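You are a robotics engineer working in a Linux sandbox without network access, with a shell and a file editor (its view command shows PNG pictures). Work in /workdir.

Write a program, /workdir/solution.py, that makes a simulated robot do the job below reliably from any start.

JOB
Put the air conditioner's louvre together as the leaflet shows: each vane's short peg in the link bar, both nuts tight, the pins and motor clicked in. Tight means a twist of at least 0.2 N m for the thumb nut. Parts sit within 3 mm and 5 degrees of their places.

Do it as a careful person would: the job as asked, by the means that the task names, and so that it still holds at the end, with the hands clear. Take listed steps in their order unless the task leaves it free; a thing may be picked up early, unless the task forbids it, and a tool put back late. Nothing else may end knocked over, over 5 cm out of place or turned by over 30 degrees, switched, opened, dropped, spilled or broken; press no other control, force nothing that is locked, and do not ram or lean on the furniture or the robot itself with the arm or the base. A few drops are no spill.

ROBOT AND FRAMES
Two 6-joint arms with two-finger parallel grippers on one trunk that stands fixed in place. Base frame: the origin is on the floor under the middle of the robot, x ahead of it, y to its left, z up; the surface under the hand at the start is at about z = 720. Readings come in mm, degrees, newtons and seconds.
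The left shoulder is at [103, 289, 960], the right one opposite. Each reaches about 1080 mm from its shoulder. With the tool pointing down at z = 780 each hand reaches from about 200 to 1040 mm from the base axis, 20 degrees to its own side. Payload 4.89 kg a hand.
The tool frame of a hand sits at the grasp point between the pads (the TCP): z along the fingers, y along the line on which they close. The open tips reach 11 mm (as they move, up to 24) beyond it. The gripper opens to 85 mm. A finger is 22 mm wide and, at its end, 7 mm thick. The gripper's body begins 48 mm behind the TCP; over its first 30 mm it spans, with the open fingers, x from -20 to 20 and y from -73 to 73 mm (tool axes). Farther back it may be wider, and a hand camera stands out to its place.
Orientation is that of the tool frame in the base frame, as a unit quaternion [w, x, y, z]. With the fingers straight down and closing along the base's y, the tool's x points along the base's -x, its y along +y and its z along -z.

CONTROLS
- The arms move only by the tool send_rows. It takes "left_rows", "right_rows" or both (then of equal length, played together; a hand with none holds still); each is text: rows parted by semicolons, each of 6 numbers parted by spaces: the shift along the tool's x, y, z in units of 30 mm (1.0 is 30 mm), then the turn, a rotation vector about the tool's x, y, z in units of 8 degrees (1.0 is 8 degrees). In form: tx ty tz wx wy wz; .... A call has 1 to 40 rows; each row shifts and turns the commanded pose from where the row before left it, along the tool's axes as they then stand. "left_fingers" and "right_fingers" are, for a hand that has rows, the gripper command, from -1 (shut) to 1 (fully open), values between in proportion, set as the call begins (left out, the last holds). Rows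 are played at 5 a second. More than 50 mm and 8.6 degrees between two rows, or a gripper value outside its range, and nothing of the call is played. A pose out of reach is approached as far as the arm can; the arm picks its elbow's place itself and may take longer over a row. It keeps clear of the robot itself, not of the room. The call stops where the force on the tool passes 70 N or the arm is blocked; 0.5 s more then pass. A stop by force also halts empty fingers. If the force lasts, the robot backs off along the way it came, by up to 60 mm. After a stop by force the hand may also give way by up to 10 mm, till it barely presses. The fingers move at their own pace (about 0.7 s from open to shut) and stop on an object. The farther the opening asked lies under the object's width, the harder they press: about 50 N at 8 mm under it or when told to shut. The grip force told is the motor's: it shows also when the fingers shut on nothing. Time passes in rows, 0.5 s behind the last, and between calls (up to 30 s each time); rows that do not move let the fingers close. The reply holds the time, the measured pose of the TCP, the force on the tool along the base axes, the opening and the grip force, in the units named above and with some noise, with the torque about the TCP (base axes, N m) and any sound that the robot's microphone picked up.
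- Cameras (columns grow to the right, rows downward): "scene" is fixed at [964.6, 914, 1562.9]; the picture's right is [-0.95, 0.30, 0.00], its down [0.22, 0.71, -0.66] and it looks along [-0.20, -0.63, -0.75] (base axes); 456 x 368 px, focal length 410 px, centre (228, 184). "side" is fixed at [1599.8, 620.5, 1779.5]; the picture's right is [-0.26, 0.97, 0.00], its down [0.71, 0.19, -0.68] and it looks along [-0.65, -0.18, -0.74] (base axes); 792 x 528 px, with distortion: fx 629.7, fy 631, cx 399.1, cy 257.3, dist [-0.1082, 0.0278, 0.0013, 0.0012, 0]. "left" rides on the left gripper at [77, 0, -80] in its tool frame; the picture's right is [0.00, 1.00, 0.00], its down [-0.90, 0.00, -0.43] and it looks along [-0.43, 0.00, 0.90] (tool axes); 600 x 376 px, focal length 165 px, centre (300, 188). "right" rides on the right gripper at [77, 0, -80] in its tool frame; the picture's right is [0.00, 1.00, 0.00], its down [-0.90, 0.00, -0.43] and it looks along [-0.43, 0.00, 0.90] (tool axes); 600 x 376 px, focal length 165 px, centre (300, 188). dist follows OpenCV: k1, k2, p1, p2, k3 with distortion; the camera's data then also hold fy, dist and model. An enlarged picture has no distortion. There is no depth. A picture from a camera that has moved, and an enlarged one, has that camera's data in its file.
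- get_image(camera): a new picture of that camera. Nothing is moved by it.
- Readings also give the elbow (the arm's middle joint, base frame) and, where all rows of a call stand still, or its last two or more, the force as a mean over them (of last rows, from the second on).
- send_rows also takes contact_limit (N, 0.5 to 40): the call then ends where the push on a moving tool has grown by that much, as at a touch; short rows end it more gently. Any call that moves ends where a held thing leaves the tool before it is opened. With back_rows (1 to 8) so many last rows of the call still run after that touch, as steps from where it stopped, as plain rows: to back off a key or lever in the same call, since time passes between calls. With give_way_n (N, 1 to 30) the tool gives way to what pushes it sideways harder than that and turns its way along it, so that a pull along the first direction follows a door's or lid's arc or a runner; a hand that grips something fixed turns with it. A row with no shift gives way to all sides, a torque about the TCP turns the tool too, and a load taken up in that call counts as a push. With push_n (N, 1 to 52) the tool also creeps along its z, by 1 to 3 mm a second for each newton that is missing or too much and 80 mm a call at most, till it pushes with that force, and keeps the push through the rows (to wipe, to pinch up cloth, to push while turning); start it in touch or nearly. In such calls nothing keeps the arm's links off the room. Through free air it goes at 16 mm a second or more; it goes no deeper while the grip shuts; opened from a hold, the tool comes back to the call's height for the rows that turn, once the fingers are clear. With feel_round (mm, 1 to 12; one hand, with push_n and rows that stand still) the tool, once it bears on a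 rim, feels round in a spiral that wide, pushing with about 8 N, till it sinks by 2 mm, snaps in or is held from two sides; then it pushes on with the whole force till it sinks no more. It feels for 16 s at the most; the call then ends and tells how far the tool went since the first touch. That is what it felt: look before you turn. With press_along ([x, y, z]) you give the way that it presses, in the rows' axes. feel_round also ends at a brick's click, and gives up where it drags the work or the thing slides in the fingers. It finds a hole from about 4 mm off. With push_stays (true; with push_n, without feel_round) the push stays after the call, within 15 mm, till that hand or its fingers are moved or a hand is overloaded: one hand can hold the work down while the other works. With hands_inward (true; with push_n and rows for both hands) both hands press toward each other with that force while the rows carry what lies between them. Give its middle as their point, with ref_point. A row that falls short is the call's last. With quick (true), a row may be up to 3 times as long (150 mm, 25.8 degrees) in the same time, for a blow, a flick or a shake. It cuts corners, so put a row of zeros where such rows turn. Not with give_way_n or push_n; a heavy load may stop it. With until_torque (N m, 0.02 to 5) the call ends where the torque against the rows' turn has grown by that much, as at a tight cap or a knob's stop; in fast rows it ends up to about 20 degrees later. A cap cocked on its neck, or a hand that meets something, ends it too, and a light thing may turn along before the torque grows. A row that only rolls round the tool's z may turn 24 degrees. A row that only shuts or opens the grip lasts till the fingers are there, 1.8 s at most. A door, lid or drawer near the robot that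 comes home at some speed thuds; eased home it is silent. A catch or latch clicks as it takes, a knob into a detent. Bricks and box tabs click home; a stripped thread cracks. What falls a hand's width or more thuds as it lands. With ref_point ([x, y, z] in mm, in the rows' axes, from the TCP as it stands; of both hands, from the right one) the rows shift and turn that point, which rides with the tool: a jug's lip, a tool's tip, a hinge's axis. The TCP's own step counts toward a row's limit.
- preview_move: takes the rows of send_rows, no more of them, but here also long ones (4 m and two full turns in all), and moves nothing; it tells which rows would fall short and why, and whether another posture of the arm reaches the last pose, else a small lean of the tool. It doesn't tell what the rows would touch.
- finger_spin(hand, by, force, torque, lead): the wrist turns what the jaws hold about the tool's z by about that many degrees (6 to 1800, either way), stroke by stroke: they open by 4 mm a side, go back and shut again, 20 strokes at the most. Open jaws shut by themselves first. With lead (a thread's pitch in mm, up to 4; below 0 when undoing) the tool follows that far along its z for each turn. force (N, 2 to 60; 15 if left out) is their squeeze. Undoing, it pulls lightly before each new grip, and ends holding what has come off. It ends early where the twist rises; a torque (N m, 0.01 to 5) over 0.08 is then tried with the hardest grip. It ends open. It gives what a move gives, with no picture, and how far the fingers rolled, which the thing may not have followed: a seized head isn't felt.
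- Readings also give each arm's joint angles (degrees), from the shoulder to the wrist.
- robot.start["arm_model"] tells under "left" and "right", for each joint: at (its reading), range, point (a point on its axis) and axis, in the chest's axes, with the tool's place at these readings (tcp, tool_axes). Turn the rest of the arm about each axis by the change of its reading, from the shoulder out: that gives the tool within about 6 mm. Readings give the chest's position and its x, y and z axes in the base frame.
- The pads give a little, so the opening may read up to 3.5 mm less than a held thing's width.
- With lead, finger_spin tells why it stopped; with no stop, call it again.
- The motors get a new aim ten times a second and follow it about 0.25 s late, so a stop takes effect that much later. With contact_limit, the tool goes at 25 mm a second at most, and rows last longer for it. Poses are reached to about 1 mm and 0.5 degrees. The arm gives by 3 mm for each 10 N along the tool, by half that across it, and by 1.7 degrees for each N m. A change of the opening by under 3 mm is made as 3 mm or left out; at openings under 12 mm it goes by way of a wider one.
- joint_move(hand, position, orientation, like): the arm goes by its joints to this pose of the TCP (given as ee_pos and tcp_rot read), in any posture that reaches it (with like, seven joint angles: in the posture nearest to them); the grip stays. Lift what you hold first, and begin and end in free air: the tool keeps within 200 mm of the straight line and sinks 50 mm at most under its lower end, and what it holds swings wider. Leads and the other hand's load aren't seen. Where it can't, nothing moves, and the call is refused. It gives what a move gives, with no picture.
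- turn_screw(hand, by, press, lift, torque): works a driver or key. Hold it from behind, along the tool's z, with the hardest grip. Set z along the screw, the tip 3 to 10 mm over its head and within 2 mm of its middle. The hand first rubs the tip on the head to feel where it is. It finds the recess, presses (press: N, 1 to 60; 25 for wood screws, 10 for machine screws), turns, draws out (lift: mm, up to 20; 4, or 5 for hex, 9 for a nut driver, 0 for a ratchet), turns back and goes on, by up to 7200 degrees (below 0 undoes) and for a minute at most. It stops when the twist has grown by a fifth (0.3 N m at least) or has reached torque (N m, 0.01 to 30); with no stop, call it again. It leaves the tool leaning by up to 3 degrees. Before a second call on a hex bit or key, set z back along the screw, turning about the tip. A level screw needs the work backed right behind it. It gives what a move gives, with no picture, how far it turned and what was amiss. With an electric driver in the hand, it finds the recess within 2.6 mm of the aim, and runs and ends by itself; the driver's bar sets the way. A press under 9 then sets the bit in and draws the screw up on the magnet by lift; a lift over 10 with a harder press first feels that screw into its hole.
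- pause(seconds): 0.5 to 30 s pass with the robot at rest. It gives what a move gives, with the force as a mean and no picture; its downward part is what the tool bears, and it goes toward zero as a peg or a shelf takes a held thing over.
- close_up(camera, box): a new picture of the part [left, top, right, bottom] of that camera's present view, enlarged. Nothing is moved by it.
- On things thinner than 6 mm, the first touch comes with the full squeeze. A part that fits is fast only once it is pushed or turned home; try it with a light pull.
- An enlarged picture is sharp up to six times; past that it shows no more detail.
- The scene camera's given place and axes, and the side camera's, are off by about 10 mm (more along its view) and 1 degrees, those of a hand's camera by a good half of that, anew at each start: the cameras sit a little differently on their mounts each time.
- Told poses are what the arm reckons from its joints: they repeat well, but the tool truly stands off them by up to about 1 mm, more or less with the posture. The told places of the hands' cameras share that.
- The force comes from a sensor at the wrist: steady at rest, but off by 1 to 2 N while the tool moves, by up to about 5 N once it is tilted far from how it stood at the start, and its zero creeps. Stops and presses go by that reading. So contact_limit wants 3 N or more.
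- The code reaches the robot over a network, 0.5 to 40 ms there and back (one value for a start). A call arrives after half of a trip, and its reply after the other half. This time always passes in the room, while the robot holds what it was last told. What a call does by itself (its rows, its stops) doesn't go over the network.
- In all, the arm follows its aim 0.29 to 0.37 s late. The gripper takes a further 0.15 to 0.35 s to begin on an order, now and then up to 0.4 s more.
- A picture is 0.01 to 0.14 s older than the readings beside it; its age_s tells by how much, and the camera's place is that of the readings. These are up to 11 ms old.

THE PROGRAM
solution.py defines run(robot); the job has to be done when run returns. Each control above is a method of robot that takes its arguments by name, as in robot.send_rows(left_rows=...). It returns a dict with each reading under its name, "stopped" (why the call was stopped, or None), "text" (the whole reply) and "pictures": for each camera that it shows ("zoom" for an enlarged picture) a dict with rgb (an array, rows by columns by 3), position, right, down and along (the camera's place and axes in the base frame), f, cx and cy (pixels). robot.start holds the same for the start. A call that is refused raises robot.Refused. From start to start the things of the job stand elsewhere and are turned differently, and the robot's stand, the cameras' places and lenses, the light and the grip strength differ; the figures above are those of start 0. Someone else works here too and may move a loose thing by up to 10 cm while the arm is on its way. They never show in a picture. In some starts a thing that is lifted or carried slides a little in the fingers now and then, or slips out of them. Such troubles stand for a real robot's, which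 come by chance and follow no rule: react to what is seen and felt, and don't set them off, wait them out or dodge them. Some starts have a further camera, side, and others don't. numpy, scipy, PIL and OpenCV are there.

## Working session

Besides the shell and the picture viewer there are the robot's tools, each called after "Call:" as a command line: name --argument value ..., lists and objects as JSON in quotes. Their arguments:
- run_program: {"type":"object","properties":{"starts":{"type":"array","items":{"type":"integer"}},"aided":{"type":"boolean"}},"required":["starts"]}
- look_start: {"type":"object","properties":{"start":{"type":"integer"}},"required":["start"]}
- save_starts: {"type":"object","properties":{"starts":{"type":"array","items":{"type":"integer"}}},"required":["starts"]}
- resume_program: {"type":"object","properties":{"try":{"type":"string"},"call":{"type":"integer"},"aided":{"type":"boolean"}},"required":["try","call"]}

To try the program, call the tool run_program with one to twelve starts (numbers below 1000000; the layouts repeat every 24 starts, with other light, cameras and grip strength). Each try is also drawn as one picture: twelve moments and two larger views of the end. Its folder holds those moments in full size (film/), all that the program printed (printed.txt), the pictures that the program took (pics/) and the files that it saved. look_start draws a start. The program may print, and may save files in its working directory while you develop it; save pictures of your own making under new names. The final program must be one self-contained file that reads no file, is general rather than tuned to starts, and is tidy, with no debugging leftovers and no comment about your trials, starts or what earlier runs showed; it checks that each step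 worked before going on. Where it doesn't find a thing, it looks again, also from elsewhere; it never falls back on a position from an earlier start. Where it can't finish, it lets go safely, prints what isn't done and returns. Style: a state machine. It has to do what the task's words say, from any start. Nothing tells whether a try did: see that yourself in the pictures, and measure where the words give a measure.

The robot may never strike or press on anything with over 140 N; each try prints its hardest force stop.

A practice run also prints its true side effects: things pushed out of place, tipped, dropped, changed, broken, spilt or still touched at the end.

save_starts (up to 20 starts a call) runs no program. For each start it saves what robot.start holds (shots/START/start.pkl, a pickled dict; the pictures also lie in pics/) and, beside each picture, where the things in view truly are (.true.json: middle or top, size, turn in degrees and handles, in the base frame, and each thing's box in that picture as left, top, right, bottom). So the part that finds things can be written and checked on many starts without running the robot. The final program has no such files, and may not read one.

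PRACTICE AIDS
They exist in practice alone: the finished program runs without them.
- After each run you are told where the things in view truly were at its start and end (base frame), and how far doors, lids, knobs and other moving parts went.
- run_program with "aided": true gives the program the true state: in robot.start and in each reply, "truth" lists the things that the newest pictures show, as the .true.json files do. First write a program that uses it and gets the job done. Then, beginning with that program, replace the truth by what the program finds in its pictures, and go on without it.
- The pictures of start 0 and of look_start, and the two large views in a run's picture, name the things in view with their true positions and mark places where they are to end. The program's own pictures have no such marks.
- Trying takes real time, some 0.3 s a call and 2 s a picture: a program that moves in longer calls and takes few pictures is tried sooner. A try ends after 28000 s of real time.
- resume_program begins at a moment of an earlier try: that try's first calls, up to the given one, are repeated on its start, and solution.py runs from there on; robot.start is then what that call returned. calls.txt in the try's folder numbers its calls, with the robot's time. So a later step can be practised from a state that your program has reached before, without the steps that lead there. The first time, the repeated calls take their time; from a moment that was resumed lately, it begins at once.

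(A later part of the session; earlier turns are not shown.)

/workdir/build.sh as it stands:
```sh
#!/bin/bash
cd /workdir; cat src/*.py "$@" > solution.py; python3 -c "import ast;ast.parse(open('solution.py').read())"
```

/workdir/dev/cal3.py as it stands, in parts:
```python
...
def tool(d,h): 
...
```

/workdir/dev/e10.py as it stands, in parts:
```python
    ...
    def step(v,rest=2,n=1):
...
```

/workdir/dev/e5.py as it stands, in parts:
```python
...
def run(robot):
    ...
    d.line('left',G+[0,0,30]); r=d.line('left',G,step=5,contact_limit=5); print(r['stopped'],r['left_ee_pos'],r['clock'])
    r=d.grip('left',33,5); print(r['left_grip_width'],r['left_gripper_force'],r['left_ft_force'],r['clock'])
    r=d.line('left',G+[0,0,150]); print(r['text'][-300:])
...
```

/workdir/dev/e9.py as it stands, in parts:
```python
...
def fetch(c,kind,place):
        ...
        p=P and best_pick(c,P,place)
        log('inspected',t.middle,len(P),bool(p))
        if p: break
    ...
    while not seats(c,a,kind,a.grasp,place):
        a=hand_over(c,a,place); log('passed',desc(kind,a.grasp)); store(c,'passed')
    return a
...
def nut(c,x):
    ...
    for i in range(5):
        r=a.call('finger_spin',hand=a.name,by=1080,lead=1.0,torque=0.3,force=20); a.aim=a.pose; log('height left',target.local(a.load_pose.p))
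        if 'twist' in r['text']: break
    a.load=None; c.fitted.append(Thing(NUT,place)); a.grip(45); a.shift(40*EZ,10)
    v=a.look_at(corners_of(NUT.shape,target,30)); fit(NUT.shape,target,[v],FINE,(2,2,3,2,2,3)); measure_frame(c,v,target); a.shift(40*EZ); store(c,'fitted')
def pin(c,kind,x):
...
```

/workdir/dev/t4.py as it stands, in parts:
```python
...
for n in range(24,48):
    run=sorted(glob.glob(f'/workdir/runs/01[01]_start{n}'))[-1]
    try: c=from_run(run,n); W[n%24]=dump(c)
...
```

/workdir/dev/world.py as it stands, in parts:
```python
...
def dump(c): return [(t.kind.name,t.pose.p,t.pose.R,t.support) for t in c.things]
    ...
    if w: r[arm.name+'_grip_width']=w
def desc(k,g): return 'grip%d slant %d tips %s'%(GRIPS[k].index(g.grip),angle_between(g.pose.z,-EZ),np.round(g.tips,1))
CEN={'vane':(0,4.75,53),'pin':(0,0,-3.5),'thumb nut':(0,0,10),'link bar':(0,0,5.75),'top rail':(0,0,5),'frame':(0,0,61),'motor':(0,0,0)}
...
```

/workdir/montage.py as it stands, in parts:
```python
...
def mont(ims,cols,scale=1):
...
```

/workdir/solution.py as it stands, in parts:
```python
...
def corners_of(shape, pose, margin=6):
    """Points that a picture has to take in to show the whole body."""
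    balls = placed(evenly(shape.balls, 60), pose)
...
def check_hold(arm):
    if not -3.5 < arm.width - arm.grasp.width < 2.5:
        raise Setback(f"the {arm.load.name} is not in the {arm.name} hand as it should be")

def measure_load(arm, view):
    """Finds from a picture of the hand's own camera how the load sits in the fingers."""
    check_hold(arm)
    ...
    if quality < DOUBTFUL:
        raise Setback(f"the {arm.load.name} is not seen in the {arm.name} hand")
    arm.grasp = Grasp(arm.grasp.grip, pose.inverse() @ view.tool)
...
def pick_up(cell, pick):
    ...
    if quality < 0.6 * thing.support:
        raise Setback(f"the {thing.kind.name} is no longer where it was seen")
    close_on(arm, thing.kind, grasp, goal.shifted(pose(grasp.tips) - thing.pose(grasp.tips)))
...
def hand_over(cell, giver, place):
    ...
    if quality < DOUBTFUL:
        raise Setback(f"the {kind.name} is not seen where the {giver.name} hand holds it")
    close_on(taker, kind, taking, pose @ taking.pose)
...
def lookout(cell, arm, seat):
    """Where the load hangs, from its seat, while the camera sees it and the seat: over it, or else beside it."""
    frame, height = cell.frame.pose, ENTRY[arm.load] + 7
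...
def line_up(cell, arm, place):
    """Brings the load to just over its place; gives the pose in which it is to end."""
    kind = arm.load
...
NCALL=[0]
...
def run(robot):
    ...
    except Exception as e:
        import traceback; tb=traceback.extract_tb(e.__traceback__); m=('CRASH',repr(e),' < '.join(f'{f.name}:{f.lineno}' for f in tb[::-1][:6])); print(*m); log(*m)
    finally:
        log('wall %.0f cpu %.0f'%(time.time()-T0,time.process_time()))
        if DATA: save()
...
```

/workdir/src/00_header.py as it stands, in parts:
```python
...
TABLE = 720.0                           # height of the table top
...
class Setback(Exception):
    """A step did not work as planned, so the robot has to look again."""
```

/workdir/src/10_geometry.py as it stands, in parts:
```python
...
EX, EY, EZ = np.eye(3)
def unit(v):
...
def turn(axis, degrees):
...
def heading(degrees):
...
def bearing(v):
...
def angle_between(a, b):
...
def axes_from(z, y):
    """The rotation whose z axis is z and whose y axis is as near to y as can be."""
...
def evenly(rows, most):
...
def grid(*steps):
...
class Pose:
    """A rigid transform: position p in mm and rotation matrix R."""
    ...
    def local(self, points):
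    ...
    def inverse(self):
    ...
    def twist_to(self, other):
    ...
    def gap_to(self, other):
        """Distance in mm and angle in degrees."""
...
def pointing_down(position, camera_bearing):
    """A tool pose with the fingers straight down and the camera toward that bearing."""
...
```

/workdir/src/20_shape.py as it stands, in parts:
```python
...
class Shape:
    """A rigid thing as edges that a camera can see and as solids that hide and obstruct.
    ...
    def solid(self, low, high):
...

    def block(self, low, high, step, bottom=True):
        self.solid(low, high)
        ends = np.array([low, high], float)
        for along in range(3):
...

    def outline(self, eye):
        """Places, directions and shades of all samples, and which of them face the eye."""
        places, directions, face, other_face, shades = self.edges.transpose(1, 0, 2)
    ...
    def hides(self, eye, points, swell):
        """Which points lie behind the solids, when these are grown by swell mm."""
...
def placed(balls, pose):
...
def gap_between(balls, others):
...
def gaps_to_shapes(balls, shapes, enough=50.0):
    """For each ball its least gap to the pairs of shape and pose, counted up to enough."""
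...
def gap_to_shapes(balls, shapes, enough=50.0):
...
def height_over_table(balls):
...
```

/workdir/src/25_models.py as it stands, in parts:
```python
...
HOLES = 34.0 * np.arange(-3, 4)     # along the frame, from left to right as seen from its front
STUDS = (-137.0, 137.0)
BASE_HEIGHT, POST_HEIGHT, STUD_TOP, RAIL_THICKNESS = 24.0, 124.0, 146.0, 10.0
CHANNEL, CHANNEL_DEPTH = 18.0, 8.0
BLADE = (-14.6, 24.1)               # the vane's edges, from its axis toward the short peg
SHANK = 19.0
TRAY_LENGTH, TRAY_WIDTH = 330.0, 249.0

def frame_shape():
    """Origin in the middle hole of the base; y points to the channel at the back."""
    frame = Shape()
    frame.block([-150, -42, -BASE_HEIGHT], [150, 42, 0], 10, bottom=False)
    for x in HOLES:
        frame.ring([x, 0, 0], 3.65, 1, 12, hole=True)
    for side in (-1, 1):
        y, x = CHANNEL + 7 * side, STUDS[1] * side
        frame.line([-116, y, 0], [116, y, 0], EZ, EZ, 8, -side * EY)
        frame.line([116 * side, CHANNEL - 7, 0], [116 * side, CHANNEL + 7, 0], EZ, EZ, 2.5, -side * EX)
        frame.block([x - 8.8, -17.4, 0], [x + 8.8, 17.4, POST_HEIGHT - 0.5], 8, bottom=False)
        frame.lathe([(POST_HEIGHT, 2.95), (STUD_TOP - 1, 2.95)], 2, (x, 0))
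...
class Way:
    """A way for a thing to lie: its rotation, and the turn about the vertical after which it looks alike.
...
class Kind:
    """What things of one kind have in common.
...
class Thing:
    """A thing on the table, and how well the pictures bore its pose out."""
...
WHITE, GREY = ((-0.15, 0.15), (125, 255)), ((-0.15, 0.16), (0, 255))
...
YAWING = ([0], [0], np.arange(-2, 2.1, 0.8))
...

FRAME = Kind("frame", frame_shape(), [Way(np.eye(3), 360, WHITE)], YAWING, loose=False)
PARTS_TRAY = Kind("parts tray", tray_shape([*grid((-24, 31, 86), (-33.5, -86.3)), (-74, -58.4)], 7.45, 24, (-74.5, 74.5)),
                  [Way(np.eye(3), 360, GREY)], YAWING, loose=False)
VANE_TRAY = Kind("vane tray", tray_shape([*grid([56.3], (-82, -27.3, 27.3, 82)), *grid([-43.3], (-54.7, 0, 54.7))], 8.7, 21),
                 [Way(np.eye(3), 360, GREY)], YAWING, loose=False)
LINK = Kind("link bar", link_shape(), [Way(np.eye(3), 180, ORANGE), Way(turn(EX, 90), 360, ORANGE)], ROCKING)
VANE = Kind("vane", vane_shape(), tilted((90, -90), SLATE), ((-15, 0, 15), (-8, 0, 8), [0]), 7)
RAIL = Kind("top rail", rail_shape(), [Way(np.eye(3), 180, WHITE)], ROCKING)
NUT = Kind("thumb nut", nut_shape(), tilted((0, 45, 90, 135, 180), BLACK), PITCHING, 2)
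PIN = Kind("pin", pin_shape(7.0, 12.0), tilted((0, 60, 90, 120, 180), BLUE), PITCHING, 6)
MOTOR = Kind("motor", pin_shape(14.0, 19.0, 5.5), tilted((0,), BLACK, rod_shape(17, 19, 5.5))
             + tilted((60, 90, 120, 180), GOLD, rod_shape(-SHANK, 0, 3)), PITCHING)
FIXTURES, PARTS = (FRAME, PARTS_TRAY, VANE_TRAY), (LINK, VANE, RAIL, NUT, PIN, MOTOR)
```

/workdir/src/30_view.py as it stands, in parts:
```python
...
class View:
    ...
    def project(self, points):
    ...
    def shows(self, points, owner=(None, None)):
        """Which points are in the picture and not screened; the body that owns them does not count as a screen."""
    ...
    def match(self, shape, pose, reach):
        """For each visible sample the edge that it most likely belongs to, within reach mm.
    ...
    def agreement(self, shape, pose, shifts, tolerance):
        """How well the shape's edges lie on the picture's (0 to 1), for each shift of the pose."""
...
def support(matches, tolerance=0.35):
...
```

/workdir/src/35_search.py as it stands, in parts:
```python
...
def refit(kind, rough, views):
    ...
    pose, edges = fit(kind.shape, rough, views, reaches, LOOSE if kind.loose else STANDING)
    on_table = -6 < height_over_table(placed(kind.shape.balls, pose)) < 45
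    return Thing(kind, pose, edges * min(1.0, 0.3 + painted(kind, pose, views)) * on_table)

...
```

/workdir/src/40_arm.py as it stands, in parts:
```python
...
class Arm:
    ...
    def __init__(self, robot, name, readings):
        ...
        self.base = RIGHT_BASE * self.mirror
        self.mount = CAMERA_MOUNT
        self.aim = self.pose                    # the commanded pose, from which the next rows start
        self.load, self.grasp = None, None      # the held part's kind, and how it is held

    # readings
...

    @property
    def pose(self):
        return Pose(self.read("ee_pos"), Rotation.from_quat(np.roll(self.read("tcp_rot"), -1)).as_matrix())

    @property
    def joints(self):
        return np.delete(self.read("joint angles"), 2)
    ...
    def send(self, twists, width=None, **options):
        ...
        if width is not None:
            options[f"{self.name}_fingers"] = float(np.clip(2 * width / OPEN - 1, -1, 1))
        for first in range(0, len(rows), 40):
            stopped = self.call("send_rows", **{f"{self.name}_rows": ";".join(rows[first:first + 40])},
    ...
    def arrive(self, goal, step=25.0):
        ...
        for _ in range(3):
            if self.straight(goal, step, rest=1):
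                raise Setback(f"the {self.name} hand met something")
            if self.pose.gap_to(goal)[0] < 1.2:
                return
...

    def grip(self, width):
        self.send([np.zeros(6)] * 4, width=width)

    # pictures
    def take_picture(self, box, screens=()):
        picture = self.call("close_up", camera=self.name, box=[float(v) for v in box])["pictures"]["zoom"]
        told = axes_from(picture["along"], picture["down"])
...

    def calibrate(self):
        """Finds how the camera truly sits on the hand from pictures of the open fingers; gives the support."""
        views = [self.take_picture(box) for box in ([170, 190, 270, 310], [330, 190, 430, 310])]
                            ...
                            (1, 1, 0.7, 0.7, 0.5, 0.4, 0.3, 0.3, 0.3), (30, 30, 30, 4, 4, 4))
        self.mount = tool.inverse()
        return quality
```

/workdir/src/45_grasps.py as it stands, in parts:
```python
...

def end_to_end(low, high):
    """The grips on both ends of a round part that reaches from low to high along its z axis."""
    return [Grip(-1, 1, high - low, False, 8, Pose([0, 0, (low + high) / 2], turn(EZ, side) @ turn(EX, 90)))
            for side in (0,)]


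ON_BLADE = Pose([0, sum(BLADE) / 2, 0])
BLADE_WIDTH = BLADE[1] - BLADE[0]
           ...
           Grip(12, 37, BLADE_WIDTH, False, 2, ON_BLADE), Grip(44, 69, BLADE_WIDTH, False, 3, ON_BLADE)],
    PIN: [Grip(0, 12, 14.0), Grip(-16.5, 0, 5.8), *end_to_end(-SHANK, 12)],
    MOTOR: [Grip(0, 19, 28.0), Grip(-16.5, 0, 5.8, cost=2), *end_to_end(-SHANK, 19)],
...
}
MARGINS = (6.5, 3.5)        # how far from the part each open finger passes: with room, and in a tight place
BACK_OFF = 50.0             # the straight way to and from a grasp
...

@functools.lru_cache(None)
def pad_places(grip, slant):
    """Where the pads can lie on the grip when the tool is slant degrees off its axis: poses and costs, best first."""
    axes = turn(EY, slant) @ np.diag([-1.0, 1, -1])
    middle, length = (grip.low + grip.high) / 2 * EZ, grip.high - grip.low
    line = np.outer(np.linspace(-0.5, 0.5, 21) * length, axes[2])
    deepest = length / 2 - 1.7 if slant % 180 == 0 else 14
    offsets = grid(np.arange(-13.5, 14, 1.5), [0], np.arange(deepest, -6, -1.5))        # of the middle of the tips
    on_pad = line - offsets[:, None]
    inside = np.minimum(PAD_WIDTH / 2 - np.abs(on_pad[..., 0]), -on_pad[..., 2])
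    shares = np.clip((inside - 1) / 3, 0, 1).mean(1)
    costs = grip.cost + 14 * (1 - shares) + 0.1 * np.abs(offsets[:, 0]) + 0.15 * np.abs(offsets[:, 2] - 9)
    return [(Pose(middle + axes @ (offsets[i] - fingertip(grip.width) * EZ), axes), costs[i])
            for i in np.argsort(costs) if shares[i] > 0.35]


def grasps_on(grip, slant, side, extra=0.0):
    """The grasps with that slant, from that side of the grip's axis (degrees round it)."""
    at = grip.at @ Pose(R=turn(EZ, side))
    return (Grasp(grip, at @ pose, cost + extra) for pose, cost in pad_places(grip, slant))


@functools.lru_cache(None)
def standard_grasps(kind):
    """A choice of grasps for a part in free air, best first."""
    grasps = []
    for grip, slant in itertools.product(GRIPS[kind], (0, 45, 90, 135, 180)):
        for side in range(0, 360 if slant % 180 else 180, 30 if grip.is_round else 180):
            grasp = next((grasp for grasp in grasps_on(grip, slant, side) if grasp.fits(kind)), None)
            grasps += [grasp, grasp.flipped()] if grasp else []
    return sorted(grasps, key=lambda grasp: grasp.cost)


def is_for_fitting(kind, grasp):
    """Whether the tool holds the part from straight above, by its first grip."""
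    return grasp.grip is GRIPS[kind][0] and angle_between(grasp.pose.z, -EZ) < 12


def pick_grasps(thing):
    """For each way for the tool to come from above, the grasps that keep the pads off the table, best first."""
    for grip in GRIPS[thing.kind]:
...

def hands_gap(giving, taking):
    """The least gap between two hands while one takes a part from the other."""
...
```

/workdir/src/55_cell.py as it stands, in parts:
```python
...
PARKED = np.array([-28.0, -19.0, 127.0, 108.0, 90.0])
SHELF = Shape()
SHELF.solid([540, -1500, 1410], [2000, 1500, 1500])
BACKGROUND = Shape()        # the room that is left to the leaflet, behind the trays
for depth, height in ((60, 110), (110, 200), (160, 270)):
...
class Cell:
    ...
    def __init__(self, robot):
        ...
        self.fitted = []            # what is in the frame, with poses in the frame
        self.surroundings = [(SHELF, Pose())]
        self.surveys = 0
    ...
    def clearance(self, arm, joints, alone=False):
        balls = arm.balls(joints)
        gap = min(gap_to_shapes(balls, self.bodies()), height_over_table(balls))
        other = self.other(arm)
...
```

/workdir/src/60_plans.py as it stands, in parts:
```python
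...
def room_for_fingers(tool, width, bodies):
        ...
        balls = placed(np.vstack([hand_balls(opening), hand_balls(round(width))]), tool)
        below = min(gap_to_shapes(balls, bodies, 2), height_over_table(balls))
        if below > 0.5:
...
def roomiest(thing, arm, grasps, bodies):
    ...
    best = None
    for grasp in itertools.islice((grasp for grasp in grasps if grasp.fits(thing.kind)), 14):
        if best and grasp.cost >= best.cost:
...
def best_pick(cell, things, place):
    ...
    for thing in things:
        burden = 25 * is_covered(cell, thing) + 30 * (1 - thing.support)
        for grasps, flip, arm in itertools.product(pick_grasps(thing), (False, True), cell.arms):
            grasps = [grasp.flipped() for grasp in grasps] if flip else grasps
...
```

```bash
cd /workdir && python3 - <<'E'
p='src/45_grasps.py'; s=open(p).read()
a=s.index("def end_to_end("); b=s.index("ON_BLADE = Pose(")
s=s[:a]+'''def end_to_end(low, high):
    """The grip on both ends of a round part that reaches from low to high along its z axis."""
    return Grip(-1, 1, high - low, False, 10, Pose([0, 0, (low + high) / 2], turn(EX, 90)))


'''+s[b:]
s=s.replace("*end_to_end(","end_to_end(")
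s=s.replace("MARGINS = (6.5, 3.5)        # how far from the part each open finger passes: with room, and in a tight place","MARGINS = (6.5, 3.5, 2.0)   # how far from the part each open finger passes: with room, and in tight places")
a=s.index("@functools.lru_cache(None)\ndef pad_places"); b=s.index("def hands_gap(")
s=s[:a]+'''@functools.lru_cache(None)
def pad_places(grip, slant):
    """Where the tool can stand when it is slant degrees off the grip's axis: its axes, and places and costs, best first."""
    axes = turn(EY, slant) @ np.diag([-1.0, 1, -1])
    middle, length = (grip.low + grip.high) / 2 * EZ, grip.high - grip.low
    line = np.outer(np.linspace(-0.5, 0.5, 21) * length, axes[2])
    deepest = length / 2 - 1.7 if slant % 180 == 0 else 14
    offsets = grid(np.arange(-13.5, 14, 1.5), [0], np.arange(deepest, -6, -1.0))        # of the middle of the tips
    on_pad = line - offsets[:, None]
    inside = np.minimum(PAD_WIDTH / 2 - np.abs(on_pad[..., 0]), -on_pad[..., 2])
    shares = np.clip((inside - 1) / 3, 0, 1).mean(1)
    costs = grip.cost + 14 * (1 - shares) + 0.1 * np.abs(offsets[:, 0]) + 0.15 * np.abs(offsets[:, 2] - 9)
    order = [i for i in np.argsort(costs) if shares[i] > 0.25]
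    return axes, middle + (offsets[order] - fingertip(grip.width) * EZ) @ axes.T, costs[order]


@functools.lru_cache(None)
def finger_ends(width):
    """A few points round the ends of the fingers, shut to that width and just open: a quick stand-in for them."""
    shut, open_ = (fingertip(opening) for opening in (width, width + 2 * MARGINS[-1]))
    along, side = np.linspace(-1, 1, 4) * PAD_WIDTH / 2, width / 2 + MARGINS[-1]
    points = np.vstack([grid(along, [width / 2], [shut], [0]), grid(along, [side + PAD_THICKNESS], [open_, open_ - 6], [0]),
                        grid([-6, 6], [side + 13], [open_ - 7, open_ - 13], [0])])
    return np.vstack([points, points * [1, -1, 1, 1]])


def grasps_on(kind, grip, slant, side, bodies=(), extra=0.0):
    """The grasps with that slant and from that side of the grip's axis (degrees round it), best first.

    The ends of the fingers keep clear of the bodies, whose poses are given in the part's frame."""
    at = grip.at @ Pose(R=turn(EZ, side))
    axes, places, costs = pad_places(grip, slant)
    axes, places = at.R @ axes, at(places)
    ends = placed(finger_ends(grip.width), Pose(R=axes)) + np.pad(places, ((0, 0), (0, 1)))[:, None]
    clear = gaps_to_shapes(ends.reshape(-1, 4), bodies, 1).reshape(ends.shape[:2]).min(1, initial=1) > 0.5
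    grasps = (Grasp(grip, Pose(place, axes), cost + extra) for place, cost in zip(places[clear], costs[clear]))
    return (grasp for grasp in grasps if grasp.fits(kind))


@functools.lru_cache(None)
def standard_grasps(kind):
    """A choice of grasps for a part in free air, best first."""
    grasps = []
    for grip, slant in itertools.product(GRIPS[kind], (0, 45, 90, 135, 180)):
        for side in range(0, 360 if slant % 180 else 180, 30 if grip.is_round else 180):
            grasp = next(grasps_on(kind, grip, slant, side), None)
            grasps += [grasp, grasp.flipped()] if grasp and grasp.cost < grip.cost + 10 else []
    return sorted(grasps, key=lambda grasp: grasp.cost)


def is_for_fitting(kind, grasp):
    """Whether the tool holds the part from straight above, by its first grip."""
    return grasp.grip is GRIPS[kind][0] and angle_between(grasp.pose.z, -EZ) < 12


def pick_grasps(thing, bodies):
    """For each way for the tool to come from above, the best few grasps between the bodies."""
    bodies = [(shape, thing.pose.inverse() @ pose) for shape, pose in bodies]
    for grip in GRIPS[thing.kind]:
        up = (thing.pose @ grip.at).R[2]
        sides = (0, 180)
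        if grip.is_round:
            sides = bearing(up) + (np.arange(0, 360, 15) if abs(up[2]) > 0.85 else np.array([0, -12, 12, -25, 25]))
        for slant, side in itertools.product(range(0, 181, 15), sides):
            axes = thing.pose.R @ grip.at.R @ turn(EZ, side) @ turn(EY, slant)
            lean, roll = angle_between(axes[:, 2], EZ), abs(angle_between(axes[:, 1], EZ) - 90)
            if lean < STEEPEST_LEAN and (slant % 180 or (side - sides[0]) % 360 < 179):
                grasps = grasps_on(thing.kind, grip, slant, side, bodies, 0.12 * lean + 0.2 * roll)
                grasps = list(itertools.islice(grasps, 12))
                yield from [grasps] if grasps else []


'''+s[b:]
open(p,'w').write(s)

p='src/55_cell.py'; s=open(p).read()
s=s.replace("""SHELF = Shape()
SHELF.solid([540, -1500, 1410], [2000, 1500, 1500])
""","""FURNITURE = Shape(grain=500)
FURNITURE.solid([0, -1500, TABLE - 100], [2000, 1500, TABLE])
FURNITURE.solid([540, -1500, 1410], [2000, 1500, 1500])
""")
s=s.replace("[(SHELF, Pose())]","[(FURNITURE, Pose())]")
s=s.replace("gap = min(gap_to_shapes(balls, self.bodies()), height_over_table(balls))","gap = gap_to_shapes(balls, self.bodies())")
open(p,'w').write(s)

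p='src/60_plans.py'; s=open(p).read()
s=s.replace("below = min(gap_to_shapes(balls, bodies, 2), height_over_table(balls))","below = gap_to_shapes(balls, bodies, 2)")
s=s.replace("for grasp in itertools.islice((grasp for grasp in grasps if grasp.fits(thing.kind)), 14):","for grasp in grasps:")
s=s.replace("burden = 25 * is_covered(cell, thing) + 30 * (1 - thing.support)","burden = 25 * is_covered(cell, thing) + 60 * max(0.85 - thing.support, 0)")
s=s.replace("itertools.product(pick_grasps(thing), (False, True), cell.arms)","itertools.product(pick_grasps(thing, cell.bodies(thing)), (False, True), cell.arms)")
open(p,'w').write(s)
E
time python3 dev/t7.py
```

```text
1 vt [-165.  265.] 0 pt [-167. -373.] fr [-183.   -0.] 3 base [-806. -372.] 34s 
     vane q0.58 d937 in tray [ 272. -412.   15.] tilt 92 
     vane q0.89 d1035 in tray [ 81. 105.  12.] tilt 92
2 vt [-165.  343.] 0 pt [-167. -267.] fr [-170.    0.] -21 base [-807. -265.] 43s
3 vt [-165.  326.] 1 pt [-179. -285.] fr [-188.   -0.] 167 base [-917. -272.] 33s 
     pin q0.87 d822 in tray [ 83. -36.  11.] tilt 5
4 vt [-165.  283.] 0 pt [-171. -349.] fr [-174.    0.] 36 base [-809. -341.] 35s 
     pin q0.88 d598 in tray [ -56. -133.    6.] tilt 88
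5 vt [-182.  318.] -1 pt [-165. -319.] fr [-185.    0.] 92 base [-754.  405.] 36s 
     pin q0.84 d974 in tray [-143. -137.    1.] tilt 88 
     pin q0.81 d988 in tray [-101. -132.    7.] tilt 90
6 vt [-192.  340.] -2 pt [-165. -284.] fr [-150.    0.] 153 base [-803. -303.] 31s 
     vane q0.93 d848 in tray [-125.   47.    8.] tilt 90 
     vane q0.76 d908 in tray [ 91. -60.  10.] tilt 92 
     pin q0.82 d469 in tray [-171.  -35.    8.] tilt 93
7 vt [-165.  266.] 1 pt [-166. -360.] fr [-141.    0.] 154 base [-800. -367.] 31s
8 vt [-165.  304.] 3 pt [-202. -345.] fr [-208.   -0.] -157 base [-939. -300.] 35s 
     vane q0.70 d1040 in tray [ 99. -48.  31.] tilt 96
9 vt [-175.  328.] -2 pt [-165. -312.] fr [-160.    0.] -29 base [-752. -374.] 28s 
     vane q0.94 d940 in tray [ 97. -42.   9.] tilt 90
10 vt [-210.  261.] -3 pt [-165. -367.] fr [-159.    0.] -171 base [-803. -401.] 32s
11 vt [-165.  308.] 0 pt [-171. -322.] fr [-197.   -0.] -36 base [-809. -314.] 35s 
     pin q0.92 d688 in tray [  36. -136.    3.] tilt 91
12 vt [-172.  253.] 1 pt [-165. -358.] fr [-176.   -0.] -172 base [-802. -382.] 38s 
     pin q0.87 d638 in tray [  -4. -131.    7.] tilt 89
real	6m51.288s
user	6m16.642s
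sys	0m33.280s
```

```bash
cd /workdir && cp -r src src_old1 && python3 - <<'E'
p='src/20_shape.py'; s=open(p).read()
s=s.replace('''    def block(self, low, high, step, bottom=True):
        self.solid(low, high)
''','''    def block(self, low, high, step, bottom=True, solid=True):
        if solid:
            self.solid(low, high)
''')
s=s.replace('''    def outline(self, eye):
        """Places''','''    def include(self, other, at, outlined=True):
        """Takes in another shape, shifted by at: its solids, and its edges too if it is outlined."""
        def shifted(rows):
            rows = rows.copy()
            rows.reshape(len(rows), np.prod(rows.shape[1:]))[:, :3] += at
            return rows

        for name in ("boxes", "rods", "edges", "rounds")[:4 if outlined else 2]:
            setattr(self, name, np.concatenate([getattr(self, name), shifted(getattr(other, name))]))

    def outline(self, eye):
        """Places''')
open(p,'w').write(s)

p='src/25_models.py'; s=open(p).read()
s=s.replace('''def frame_shape():
    """Origin in the middle hole of the base; y points to the channel at the back."""
    frame = Shape()
    frame.block([-150, -42, -BASE_HEIGHT], [150, 42, 0], 10, bottom=False)
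''','''def frame_shape():
    """Origin in the middle hole of the base; y points to the channel at the back."""
    frame = Shape(grain=12)
    base = np.array([[-150, -42, -BASE_HEIGHT], [150, 42, 0]])
    frame.block(*base, 10, bottom=False, solid=False)
    for end, axis, wall in ((1, 0, -116), (0, 0, 116), (1, 1, CHANNEL - 7), (0, 1, CHANNEL + 7), (1, 2, -CHANNEL_DEPTH)):
        piece = base.copy()
        piece[end, axis] = wall
        frame.solid(*piece)
''')
s=s.replace('''FRAME = Kind("frame", frame_shape(), [Way(np.eye(3), 360, WHITE)], YAWING, loose=False)
''','')
s=s.replace('''FIXTURES, PARTS = (FRAME, PARTS_TRAY, VANE_TRAY), (LINK, VANE, RAIL, NUT, PIN, MOTOR)''','''PARTS, ROUND = (LINK, VANE, RAIL, NUT, PIN, MOTOR), (NUT, PIN, MOTOR)

RAIL_TOP = POST_HEIGHT + RAIL_THICKNESS
LEAFLET = [(LINK, Pose([0, CHANNEL, -2])),          # the parts in their order, and their places in the frame
           *((VANE, Pose([x, 0, 0])) for x in HOLES),
           (RAIL, Pose([0, 0, POST_HEIGHT])),
           *((NUT, Pose([x, 0, RAIL_TOP])) for x in STUDS),
           *((PIN, Pose([x, 0, RAIL_TOP])) for x in HOLES if x),
           (MOTOR, Pose([0, 0, RAIL_TOP]))]


@functools.lru_cache(None)
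def frame_after(steps):
    """The frame with the parts of so many steps in it. The link and the vanes have play, so their edges are left out."""
    shape = frame_shape()
    for kind, place in LEAFLET[:steps]:
        shape.include(kind.shape, place.p, outlined=kind not in (LINK, VANE))
    return Kind("frame", shape, [Way(np.eye(3), 360, WHITE, frame_shape())], YAWING, loose=False)''')
open(p,'w').write(s)
E
cat > src/55_cell.py <<'E'


# ---------------------------------------------------------------- the work place

RASTER = ((420, -280), (720, -260), (420, 60), (720, 100), (990, 200), (1000, 560), (720, 470), (440, 420))
PARKED = np.array([-28.0, -19.0, 127.0, 108.0, 90.0])
FURNITURE = Shape(grain=500)
FURNITURE.solid([0, -1500, TABLE - 100], [2000, 1500, TABLE])
FURNITURE.solid([540, -1500, 1410], [2000, 1500, 1500])
BACKGROUND = Shape(grain=100)       # the room that is left to the leaflet, behind the trays
for depth, height in ((60, 110), (110, 200), (160, 270)):
    BACKGROUND.solid([depth, -420, 0], [600, 420, height])


class Cell:
    """The two arms, and what they know of the things on the table."""

    def __init__(self, robot):
        readings = dict(robot.start)
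        self.arms = Arm(robot, "left", readings), Arm(robot, "right", readings)
        self.frame, self.trays = None, []
        self.parts = []             # the loose parts on the table
        self.steps_done = 0
        self.surroundings = [(FURNITURE, Pose())]
        self.surveys = 0
        self.tried = []             # poses of the tool that have not worked

    def other(self, arm):
        return self.arms[arm is self.arms[0]]

    def nearest_arm(self, place):
        return min(self.arms, key=lambda arm: np.linalg.norm(place - arm.base))

    def all_of(self, kind):
        return [part for part in self.parts if part.kind is kind]

    def missing(self, kind):
        """How many parts of that kind have to be lying on the table."""
        return [step[0] for step in LEAFLET[self.steps_done:]].count(kind) - [arm.load for arm in self.arms].count(kind)

    def screens(self):
        return [self.frame.body] if self.frame else []

    def bodies(self, without=None):
        things = [thing for thing in (self.frame, *self.trays, *self.parts) if thing and thing is not without]
        return [thing.body for thing in things] + self.surroundings

    def tick_off(self):
        self.steps_done += 1
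        self.frame.kind = frame_after(self.steps_done)

    def tries_near(self, tool):
        """How many failed tries were much like this pose of the tool; one from another side counts for a third."""
        return sum(1 if angle_between(tool.z, other.z) < 10 and abs(tool.y @ other.y) > 0.95 else 1 / 3
                   for other in self.tried if np.linalg.norm(tool.p - other.p) < 20)

    # moving

    def clearance(self, arm, joints, alone=False):
        balls = arm.balls(joints)
        gap = gap_to_shapes(balls, self.bodies())
        other = self.other(arm)
        return gap if alone else min(gap, gap_between(balls, other.balls(other.joints)))

    def go(self, arm, joints, width=None):
        way = route(arm, joints, functools.partial(self.clearance, arm))
        if way is None:
            raise Setback(f"the {arm.name} arm has no clear way")
        if arm.follow(way, 1 if way else 4, width=width) or arm.pose.gap_to(arm.posture(joints)[0])[0] > 8:
            raise Setback(f"the {arm.name} arm did not arrive")

    def park(self, arm):
        if np.abs(arm.joints[:5] - PARKED).max() > 3:
            self.go(arm, np.r_[PARKED, np.clip(arm.joints[5], -160, 160)])

    def travel(self, arm, pose, width=None):
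        """Takes the tool to that pose, after getting an empty other hand out of the way."""
        joints = arm.solve(pose)
        if joints is None:
            raise Setback(f"the {arm.name} arm does not reach")
        if self.other(arm).load is None:
            self.park(self.other(arm))
        self.go(arm, joints, width)

    # looking

    def vantage(self, arm, target, distance, earlier=None):
        """A tool pose from which the camera sees the target: from above, or 30 degrees off an earlier view."""
        options = []
        for lean, camera_bearing in itertools.product((-25, -12, 0, 12, 25, 38), range(self.surveys * 7 % 20, 360, 20)):
            pose = viewpoint(target, camera_bearing, distance, lean, 16)
            joints, eye = arm.solve(pose), pose(CAMERA_MOUNT.p)
            if joints is not None:
                cost = abs(lean)
                if earlier:
                    cost = 0.3 * cost + abs(angle_between(eye - target, earlier.camera.p - target) - 30)
                cost += 30 * any(shape.hides(at.local(eye), at.local(target[None] + 30 * EZ), 12)[0]
                                 for shape, at in self.screens())
                options.append((cost + 0.06 * np.abs(joints - arm.joints).max(), joints, pose))
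        for _, joints, pose in sorted(options, key=lambda option: option[0]):
            if self.clearance(arm, joints, alone=True) > ROOM:
                return pose
        raise Setback("there is no place to look from")

    def view_of(self, arm, target, radius, distance, earlier=None):
        self.travel(arm, self.vantage(arm, target, distance, earlier))
        camera = arm.pose @ arm.mount
        return arm.look_at(target + radius * np.array([camera.y, -camera.y]), self.screens())

    def survey(self):
        """Looks over the whole table, each time from other places."""
        side = -1 if self.surveys % 3 == 2 and not self.frame else 1
        places = [np.array([x, side * y, PLAN_LEVEL]) + 45 * heading(140 * self.surveys) * min(self.surveys, 1)
                  for x, y in RASTER]
        self.surveys += 1
        views = [self.view_of(self.nearest_arm(place), place, 225, 400) for place in places]
        middle, size = [720, 130 * side], [1000, 1250]
        for view in views:
            view.screens[1:] = []
        kinds = frame_after(self.steps_done), PARTS_TRAY, VANE_TRAY
        found = guesses(dict.fromkeys(kinds, 5), plan_view(views, middle, size, 2.5), views)
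        found += [refit(thing.kind, thing.pose, views) for thing in (self.frame, *self.trays) if thing]
        surest = {thing.kind: thing for thing in reversed(distinct(found, views))}
        if len(surest) < len(kinds):
            raise Setback("the frame and its two trays are not all in sight")
        self.frame, *self.trays = (surest[kind] for kind in kinds)
        self.surroundings[1:] = [(BACKGROUND, self.far_side())] if len(self.surroundings) < 2 else self.surroundings[1:]
        for view in views:
            view.screens[1:] = self.screens()
        kinds = {kind: 4 * self.missing(kind) + 4 for kind in PARTS if self.missing(kind)}
        self.note(distinct(guesses(kinds, plan_view(views, middle, size, 1.5), views), views))

    def far_side(self):
        """A pose on the line behind the trays, with x pointing away from the robot."""
        trays, frame = [tray.pose for tray in self.trays], self.frame.pose.p
        away = unit(sum(tray.x * np.sign(tray.x @ (tray.p - frame / 2)) for tray in trays))
        depth = max((tray.p - frame) @ away for tray in trays) + TRAY_LENGTH / 2
        return Pose(frame - BASE_HEIGHT * EZ + depth * away, axes_from(EZ, np.cross(EZ, away)))

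    def note(self, parts):
        """Takes the surest of these as the parts on the table, no more of each kind than there are."""
        self.parts = [part for kind in PARTS for part in [part for part in parts if part.kind is kind][:self.missing(kind)]]

    def inspect(self, target):
        """Looks closely at a place from two sides; gives the parts that are seen whole there."""
        arm = self.nearest_arm(target)
        views = [self.view_of(arm, target, 100, 270)]
        views.append(self.view_of(arm, target, 100, 270, views[0]))

        def shown(thing):
            places = thing.pose(evenly(thing.kind.shape.balls[:, :3], 30))
            return min(view.shows(places, thing.body).mean() for view in views)

        for thing in (self.frame, *self.trays):
            if shown(thing) > 0.25:
                again = refit(thing.kind, thing.pose, views)
                thing.pose = again.pose if again.support > DOUBTFUL else thing.pose
        kinds = {kind: 2 * self.missing(kind) + 2 for kind in PARTS if self.missing(kind)}
        found = [part for view in views for part in guesses(kinds, plan_view([view], target, [280, 280], 0.8), views)]
        found += [refit(part.kind, part.pose, views) for part in self.parts if shown(part) > 0.3]
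        whole = [part for part in found if shown(part) > 0.7]
        for part in found:
            part.support *= 1 if part in whole else 0.7
        self.note(distinct(found + [part for part in self.parts if shown(part) <= 0.7], views))
        return [part for part in whole if part in self.parts]
E
grep -n "things\|all_of\|ROUND\|fitted" src/60_plans.py src/65_skills.py
```

```text
src/60_plans.py:5:ROUND = (NUT, PIN, MOTOR)
src/60_plans.py:13:    spins = [0] if kind is VANE else np.array([0, 180]) + (90 - bearing(grasp.pose.y)) * (kind in ROUND)
src/60_plans.py:31:    others = [other.body for other in cell.things if other.kind.loose and other is not thing]
src/60_plans.py:60:def best_pick(cell, things, place):
src/60_plans.py:61:    """The surest way to pick up one of these things of a kind for that place, or just to move it; None if none."""
src/60_plans.py:62:    kind, options = things[0].kind, []
src/60_plans.py:64:    for thing in things:
src/60_plans.py:95:    tray = cell.all_of(PARTS_TRAY)[0].pose.p
src/65_skills.py:68:    cell.things.remove(thing)
src/65_skills.py:107:    guide = next((part for part in cell.fitted if part.kind is RAIL), Thing(FRAME, Pose()))
```

```bash
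cd /workdir && python3 - <<'E'
p='src/55_cell.py'; s=open(p).read()
s=s.replace('''        found += [refit(thing.kind, thing.pose, views) for thing in (self.frame, *self.trays) if thing]
''','''        if self.frame:
            found = [thing for thing in found if thing.kind is not kinds[0] or thing.pose.x @ self.frame.pose.x > 0]
            found += [refit(thing.kind, thing.pose, views) for thing in (self.frame, *self.trays)]
''')
s=s.replace('''        self.surroundings[1:] = [(BACKGROUND, self.far_side())] if len(self.surroundings) < 2 else self.surroundings[1:]
''','''        self.surroundings[1:] = [(BACKGROUND, self.far_side())]
''')
s=s.replace('''        self.note(distinct(guesses(kinds, plan_view(views, middle, size, 1.5), views), views))
''','''        found = guesses(kinds, plan_view(views, middle, size, 1.5), views)
        self.note(distinct(found + [refit(part.kind, part.pose, views) for part in self.parts], views))
''')
s=s.replace('''        trays, frame = [tray.pose for tray in self.trays], self.frame.pose.p
        away = unit(sum(tray.x * np.sign(tray.x @ (tray.p - frame / 2)) for tray in trays))
        depth = max((tray.p - frame) @ away for tray in trays) + TRAY_LENGTH / 2
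        return Pose(frame - BASE_HEIGHT * EZ + depth * away, axes_from(EZ, np.cross(EZ, away)))
''','''        trays = [tray.pose for tray in self.trays]
        middle = (trays[0].p + trays[1].p) / 2
        away = unit(sum(tray.x * np.sign(tray.x @ middle) for tray in trays))
        depth = max((tray.p - middle) @ away for tray in trays) + TRAY_LENGTH / 2
        return Pose(middle + depth * away, axes_from(EZ, np.cross(EZ, away)))
''')
s=s.replace('''        if arm.follow(way, 1 if way else 4, width=width) or arm.pose.gap_to(arm.posture(joints)[0])[0] > 8:
            raise Setback(f"the {arm.name} arm did not arrive")
''','''        stopped = arm.follow(way, 1 if way else 4, width=width)
        if stopped or arm.pose.gap_to(arm.posture(joints)[0])[0] > 8:
            raise Setback(f"the {arm.name} arm did not arrive: {stopped or 'it fell short'}")
''')
open(p,'w').write(s)

p='src/35_search.py'; s=open(p).read()
s=s.replace('''    on_table = -6 < height_over_table(placed(kind.shape.balls, pose)) < 45
    return Thing(kind, pose, edges * min(1.0, 0.3 + painted(kind, pose, views)) * on_table)''','''    sunk = height_over_table(placed(kind.shape.balls, pose)) < -6
    return Thing(kind, pose, 0.0 if sunk else edges * min(1.0, 0.3 + painted(kind, pose, views)))''')
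open(p,'w').write(s)

p='src/40_arm.py'; s=open(p).read()
s=s.replace('''        self.load, self.grasp = None, None      # the held part's kind, and how it is held
''','''        self.asked = OPEN                       # the commanded opening
        self.load, self.grasp = None, None      # the held part's kind, and how it is held
''')
s=s.replace('''    @property
    def hand(self):''','''    @property
    def is_holding(self):
        return self.width > self.asked + 1.5

    @property
    def hand(self):''')
s=s.replace('''            options[f"{self.name}_fingers"] = float(np.clip(2 * width / OPEN - 1, -1, 1))
''','''            self.asked = float(np.clip(width, 0, OPEN))
            options[f"{self.name}_fingers"] = 2 * self.asked / OPEN - 1
''')
s=s.replace('''            if self.straight(goal, step, rest=1):
                raise Setback(f"the {self.name} hand met something")
''','''            stopped = self.straight(goal, step, rest=1)
            if stopped:
                raise Setback(f"the {self.name} hand was held up: {stopped}")
''')
s=s.replace('''    def grip(self, width):
        self.send([np.zeros(6)] * 4, width=width)
''','''    def press(self, force, twists, **options):
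        """Plays the twists while the tool pushes along its z with that force."""
        self.send(twists, push_n=force, **options)
        self.aim = self.pose

    def grip(self, width):
        self.send([np.zeros(6)] * 4, width=width)
''')
open(p,'w').write(s)
E
cat > src/60_plans.py <<'E'


# ---------------------------------------------------------------- choosing grasps

CLEAR_OF_FRAME = {LINK: 40, VANE: 160, RAIL: 45, NUT: 35, PIN: 45, MOTOR: 45}       # heights over a part's place


def seats(arm, kind, grasp, target):
    """The poses, all alike to the target, in which this arm can fit the part with this grasp."""
    if not is_for_fitting(kind, grasp):
        return []
    spins = [0] if kind is VANE else np.array([0, 180]) + (90 - bearing(grasp.pose.y)) * (kind in ROUND)
    poses = [target @ Pose(R=turn(EZ, spin)) for spin in spins]
    return [pose for pose in poses if arm.reaches(pose @ grasp.pose, CLEAR_OF_FRAME[kind] * EZ)]


def fitting_grasps(arm, kind, target):
    return [grasp for grasp in standard_grasps(kind) if seats(arm, kind, grasp, target)]


class Pick:
    """How a thing is to be picked up."""

    def __init__(self, thing, arm, grasp, opening, cost):
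        self.thing, self.arm, self.grasp, self.opening, self.cost = thing, arm, grasp, opening, cost


def is_covered(cell, thing):
    balls = placed(thing.kind.shape.balls, thing.pose)
    others = [other.body for other in cell.parts if other is not thing]
    return any(gap_to_shapes(balls + [0, 0, rise, 0], others, 1) < -0.5 for rise in (6, 9, 12, 15, 18, 24))


def room_for_fingers(tool, width, bodies):
    """What the lack of room between the bodies costs, and the opening with which the fingers get in best."""
    options = [(np.inf, 0)]
    for margin in MARGINS:
        opening = round(width + 2 * margin)
        balls = placed(np.vstack([hand_balls(opening), hand_balls(round(width))]), tool)
        below = gap_to_shapes(balls, bodies, 2)
        if below > 0.5:
            beside = gap_to_shapes(balls + [0, 0, 2.5, 0], bodies, 3)
            options.append((4 * (3 - beside) + 2 * (2 - below) + 20 / margin - 3, opening))
    return min(options)


def roomiest(thing, arm, grasps, bodies):
    """The best pick by one of these grasps, which all have the same direction; None if none has room."""
    best = None
    for grasp in grasps:
        if best and grasp.cost >= best.cost:
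            break
        lack, opening = room_for_fingers(thing.pose @ grasp.pose, grasp.width, bodies)
        if grasp.cost + lack < (best.cost if best else np.inf):
            best = Pick(thing, arm, grasp, opening, grasp.cost + lack)
    return best


def has_way_in(arm, tool, opening, bodies):
    """Whether the arm can go straight to this pose of the tool, along the fingers."""
    return (arm.reaches(tool, -BACK_OFF * tool.z) and gap_to_shapes(arm.posture(arm.solve(tool))[1], bodies, 20) > 15
            and all(gap_to_shapes(placed(hand_balls(opening), tool.shifted(-back * tool.z)), bodies, 1) > 0.5
                    for back in (8, 16, 30, BACK_OFF)))


def best_pick(cell, things, target):
    """The surest way to pick up one of these things for that target, or with no target just to move it.

    Gives None if there is no way."""
    kind, options = things[0].kind, []
    lasts = {arm: fitting_grasps(arm, kind, target) if target else [] for arm in cell.arms}
    for thing in things:
        burden = 25 * is_covered(cell, thing) + 60 * max(0.85 - thing.support, 0)
        for grasps, flip, arm in itertools.product(pick_grasps(thing, cell.bodies(thing)), (False, True), cell.arms):
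            grasps = [grasp.flipped() for grasp in grasps] if flip else grasps
            tool = thing.pose @ grasps[0].pose
            tries = cell.tries_near(tool)
            if tries < 2 and arm.reaches(tool, -BACK_OFF * tool.z):
                ready = not target or seats(arm, kind, grasps[0], target)
                for passes in [0] if ready else [n for n, fitter in ((1, cell.other(arm)), (2, arm)) if lasts[fitter]]:
                    cost = burden + 7 * passes + 15 * tries + 0.02 * np.linalg.norm(tool.p - arm.base)
                    options.append((cost + grasps[0].cost, cost, thing, arm, grasps, passes))
    picks = []
    for least, cost, thing, arm, grasps, passes in sorted(options, key=lambda option: option[0]):
        if picks and (least >= min(pick.cost for pick in picks) or len(picks) > 9):
            break
        bodies, fitter = cell.bodies(without=thing), cell.other(arm) if passes == 1 else arm
        pick = roomiest(thing, arm, grasps, bodies)
        if (pick and has_way_in(arm, thing.pose @ pick.grasp.pose, pick.opening, bodies)
                and (not passes or any(next_grasps(kind, pick.grasp, passes, lasts[fitter])))):
            pick.cost += cost
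            picks.append(pick)
    return min(picks, key=lambda pick: pick.cost, default=None)


def station(cell, giver, taking):
    """The pose, low over a tray, at which the giver can hand its load to the other hand; None if there is none."""
    grasps = {giver: giver.grasp, cell.other(giver): taking}
    left, right = (grasps[arm].pose for arm in cell.arms)
    axes = axes_from(left.z - right.z, left.z + right.z + 0.2 * left.x)
    middle, bodies = (left.p + right.p) / 2, cell.bodies()
    tray = cell.trays[0].pose.p
    inward = unit(np.array([600, 0, TABLE]) - tray)
    options = grid((0, 70, 140, 240, -70), (0, -70, 70), (90, 120, 150, 190, 240), (0, -20, 20, -40, 40),
                   (0, -20, 20), range(-180, 180, 30))
    for along, aside, height, swing, slope, roll in options[np.argsort(np.abs(options) @ [.15, .3, .3, .25, .3, .1])]:
        rotation = axes_from(turn(heading(swing), slope) @ heading(swing - 90), -EZ) @ turn(EZ, roll) @ axes.T
        pose = Pose(tray + along * inward + aside * np.cross(EZ, inward) + height * EZ - rotation @ middle, rotation)
        groups = []
        for arm, grasp in grasps.items():
            tool = pose @ grasp.pose
            if not arm.reaches(tool, -BACK_OFF * tool.z):
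                break
            balls = arm.balls(arm.solve(tool))
            if height_over_table(balls) < 55 or gap_to_shapes(balls, bodies, 30) < ROOM:
                break
            groups.append((balls, arm.posture(arm.solve(tool))[1]))
        else:
            if min(gap_between(groups[0][0], groups[1][1]), gap_between(groups[0][1], groups[1][0])) > 30:
                return pose
    return None


def next_pass(cell, giver, target):
    """The grasp by which the other hand takes the load on its way to the target, and the load's pose meanwhile."""
    for passes, fitter in ((1, cell.other(giver)), (2, giver)):
        lasts = fitting_grasps(fitter, giver.load, target)
        for taking in itertools.islice(next_grasps(giver.load, giver.grasp, passes, lasts), 4):
            pose = station(cell, giver, taking)
            if pose:
                return taking, pose
    raise Setback(f"the {giver.load.name} cannot be passed on as it is held")


# ---------------------------------------------------------------- making room

EASY_REACH = 800.0          # from an arm's base, level
STRADDLE = 10               # the opening with which the fingertips ride on a thing


def crowding(kind, pose, bodies, margin=16):
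    """The share of the floor under and round a lying thing that the bodies take up."""
    balls = placed(evenly(kind.shape.balls, 16), pose)
    ring = np.array([heading(angle)[:2] for angle in range(0, 360, 45)])
    spots = np.vstack([balls[:, :2], *((ball[:2] + ring * (ball[3] + margin * share)) for ball in balls for share in (0.4, 1))])
    layers = [np.column_stack([spots, np.tile([TABLE + height, radius], (len(spots), 1))]) for height, radius in ((8, 3), (18, 6))]
    return np.mean(gaps_to_shapes(np.vstack(layers), bodies, 1) < 0)


def remoteness(cell, place):
    return max(np.linalg.norm((place - cell.nearest_arm(place).base)[:2]) - EASY_REACH, 0)


def in_the_way(cell, kind, target):
    """The loose parts that lie where a part of that kind has to go in."""
    bodies = [(kind.shape, target.shifted(rise * EZ)) for rise in (0, 15, 30)]
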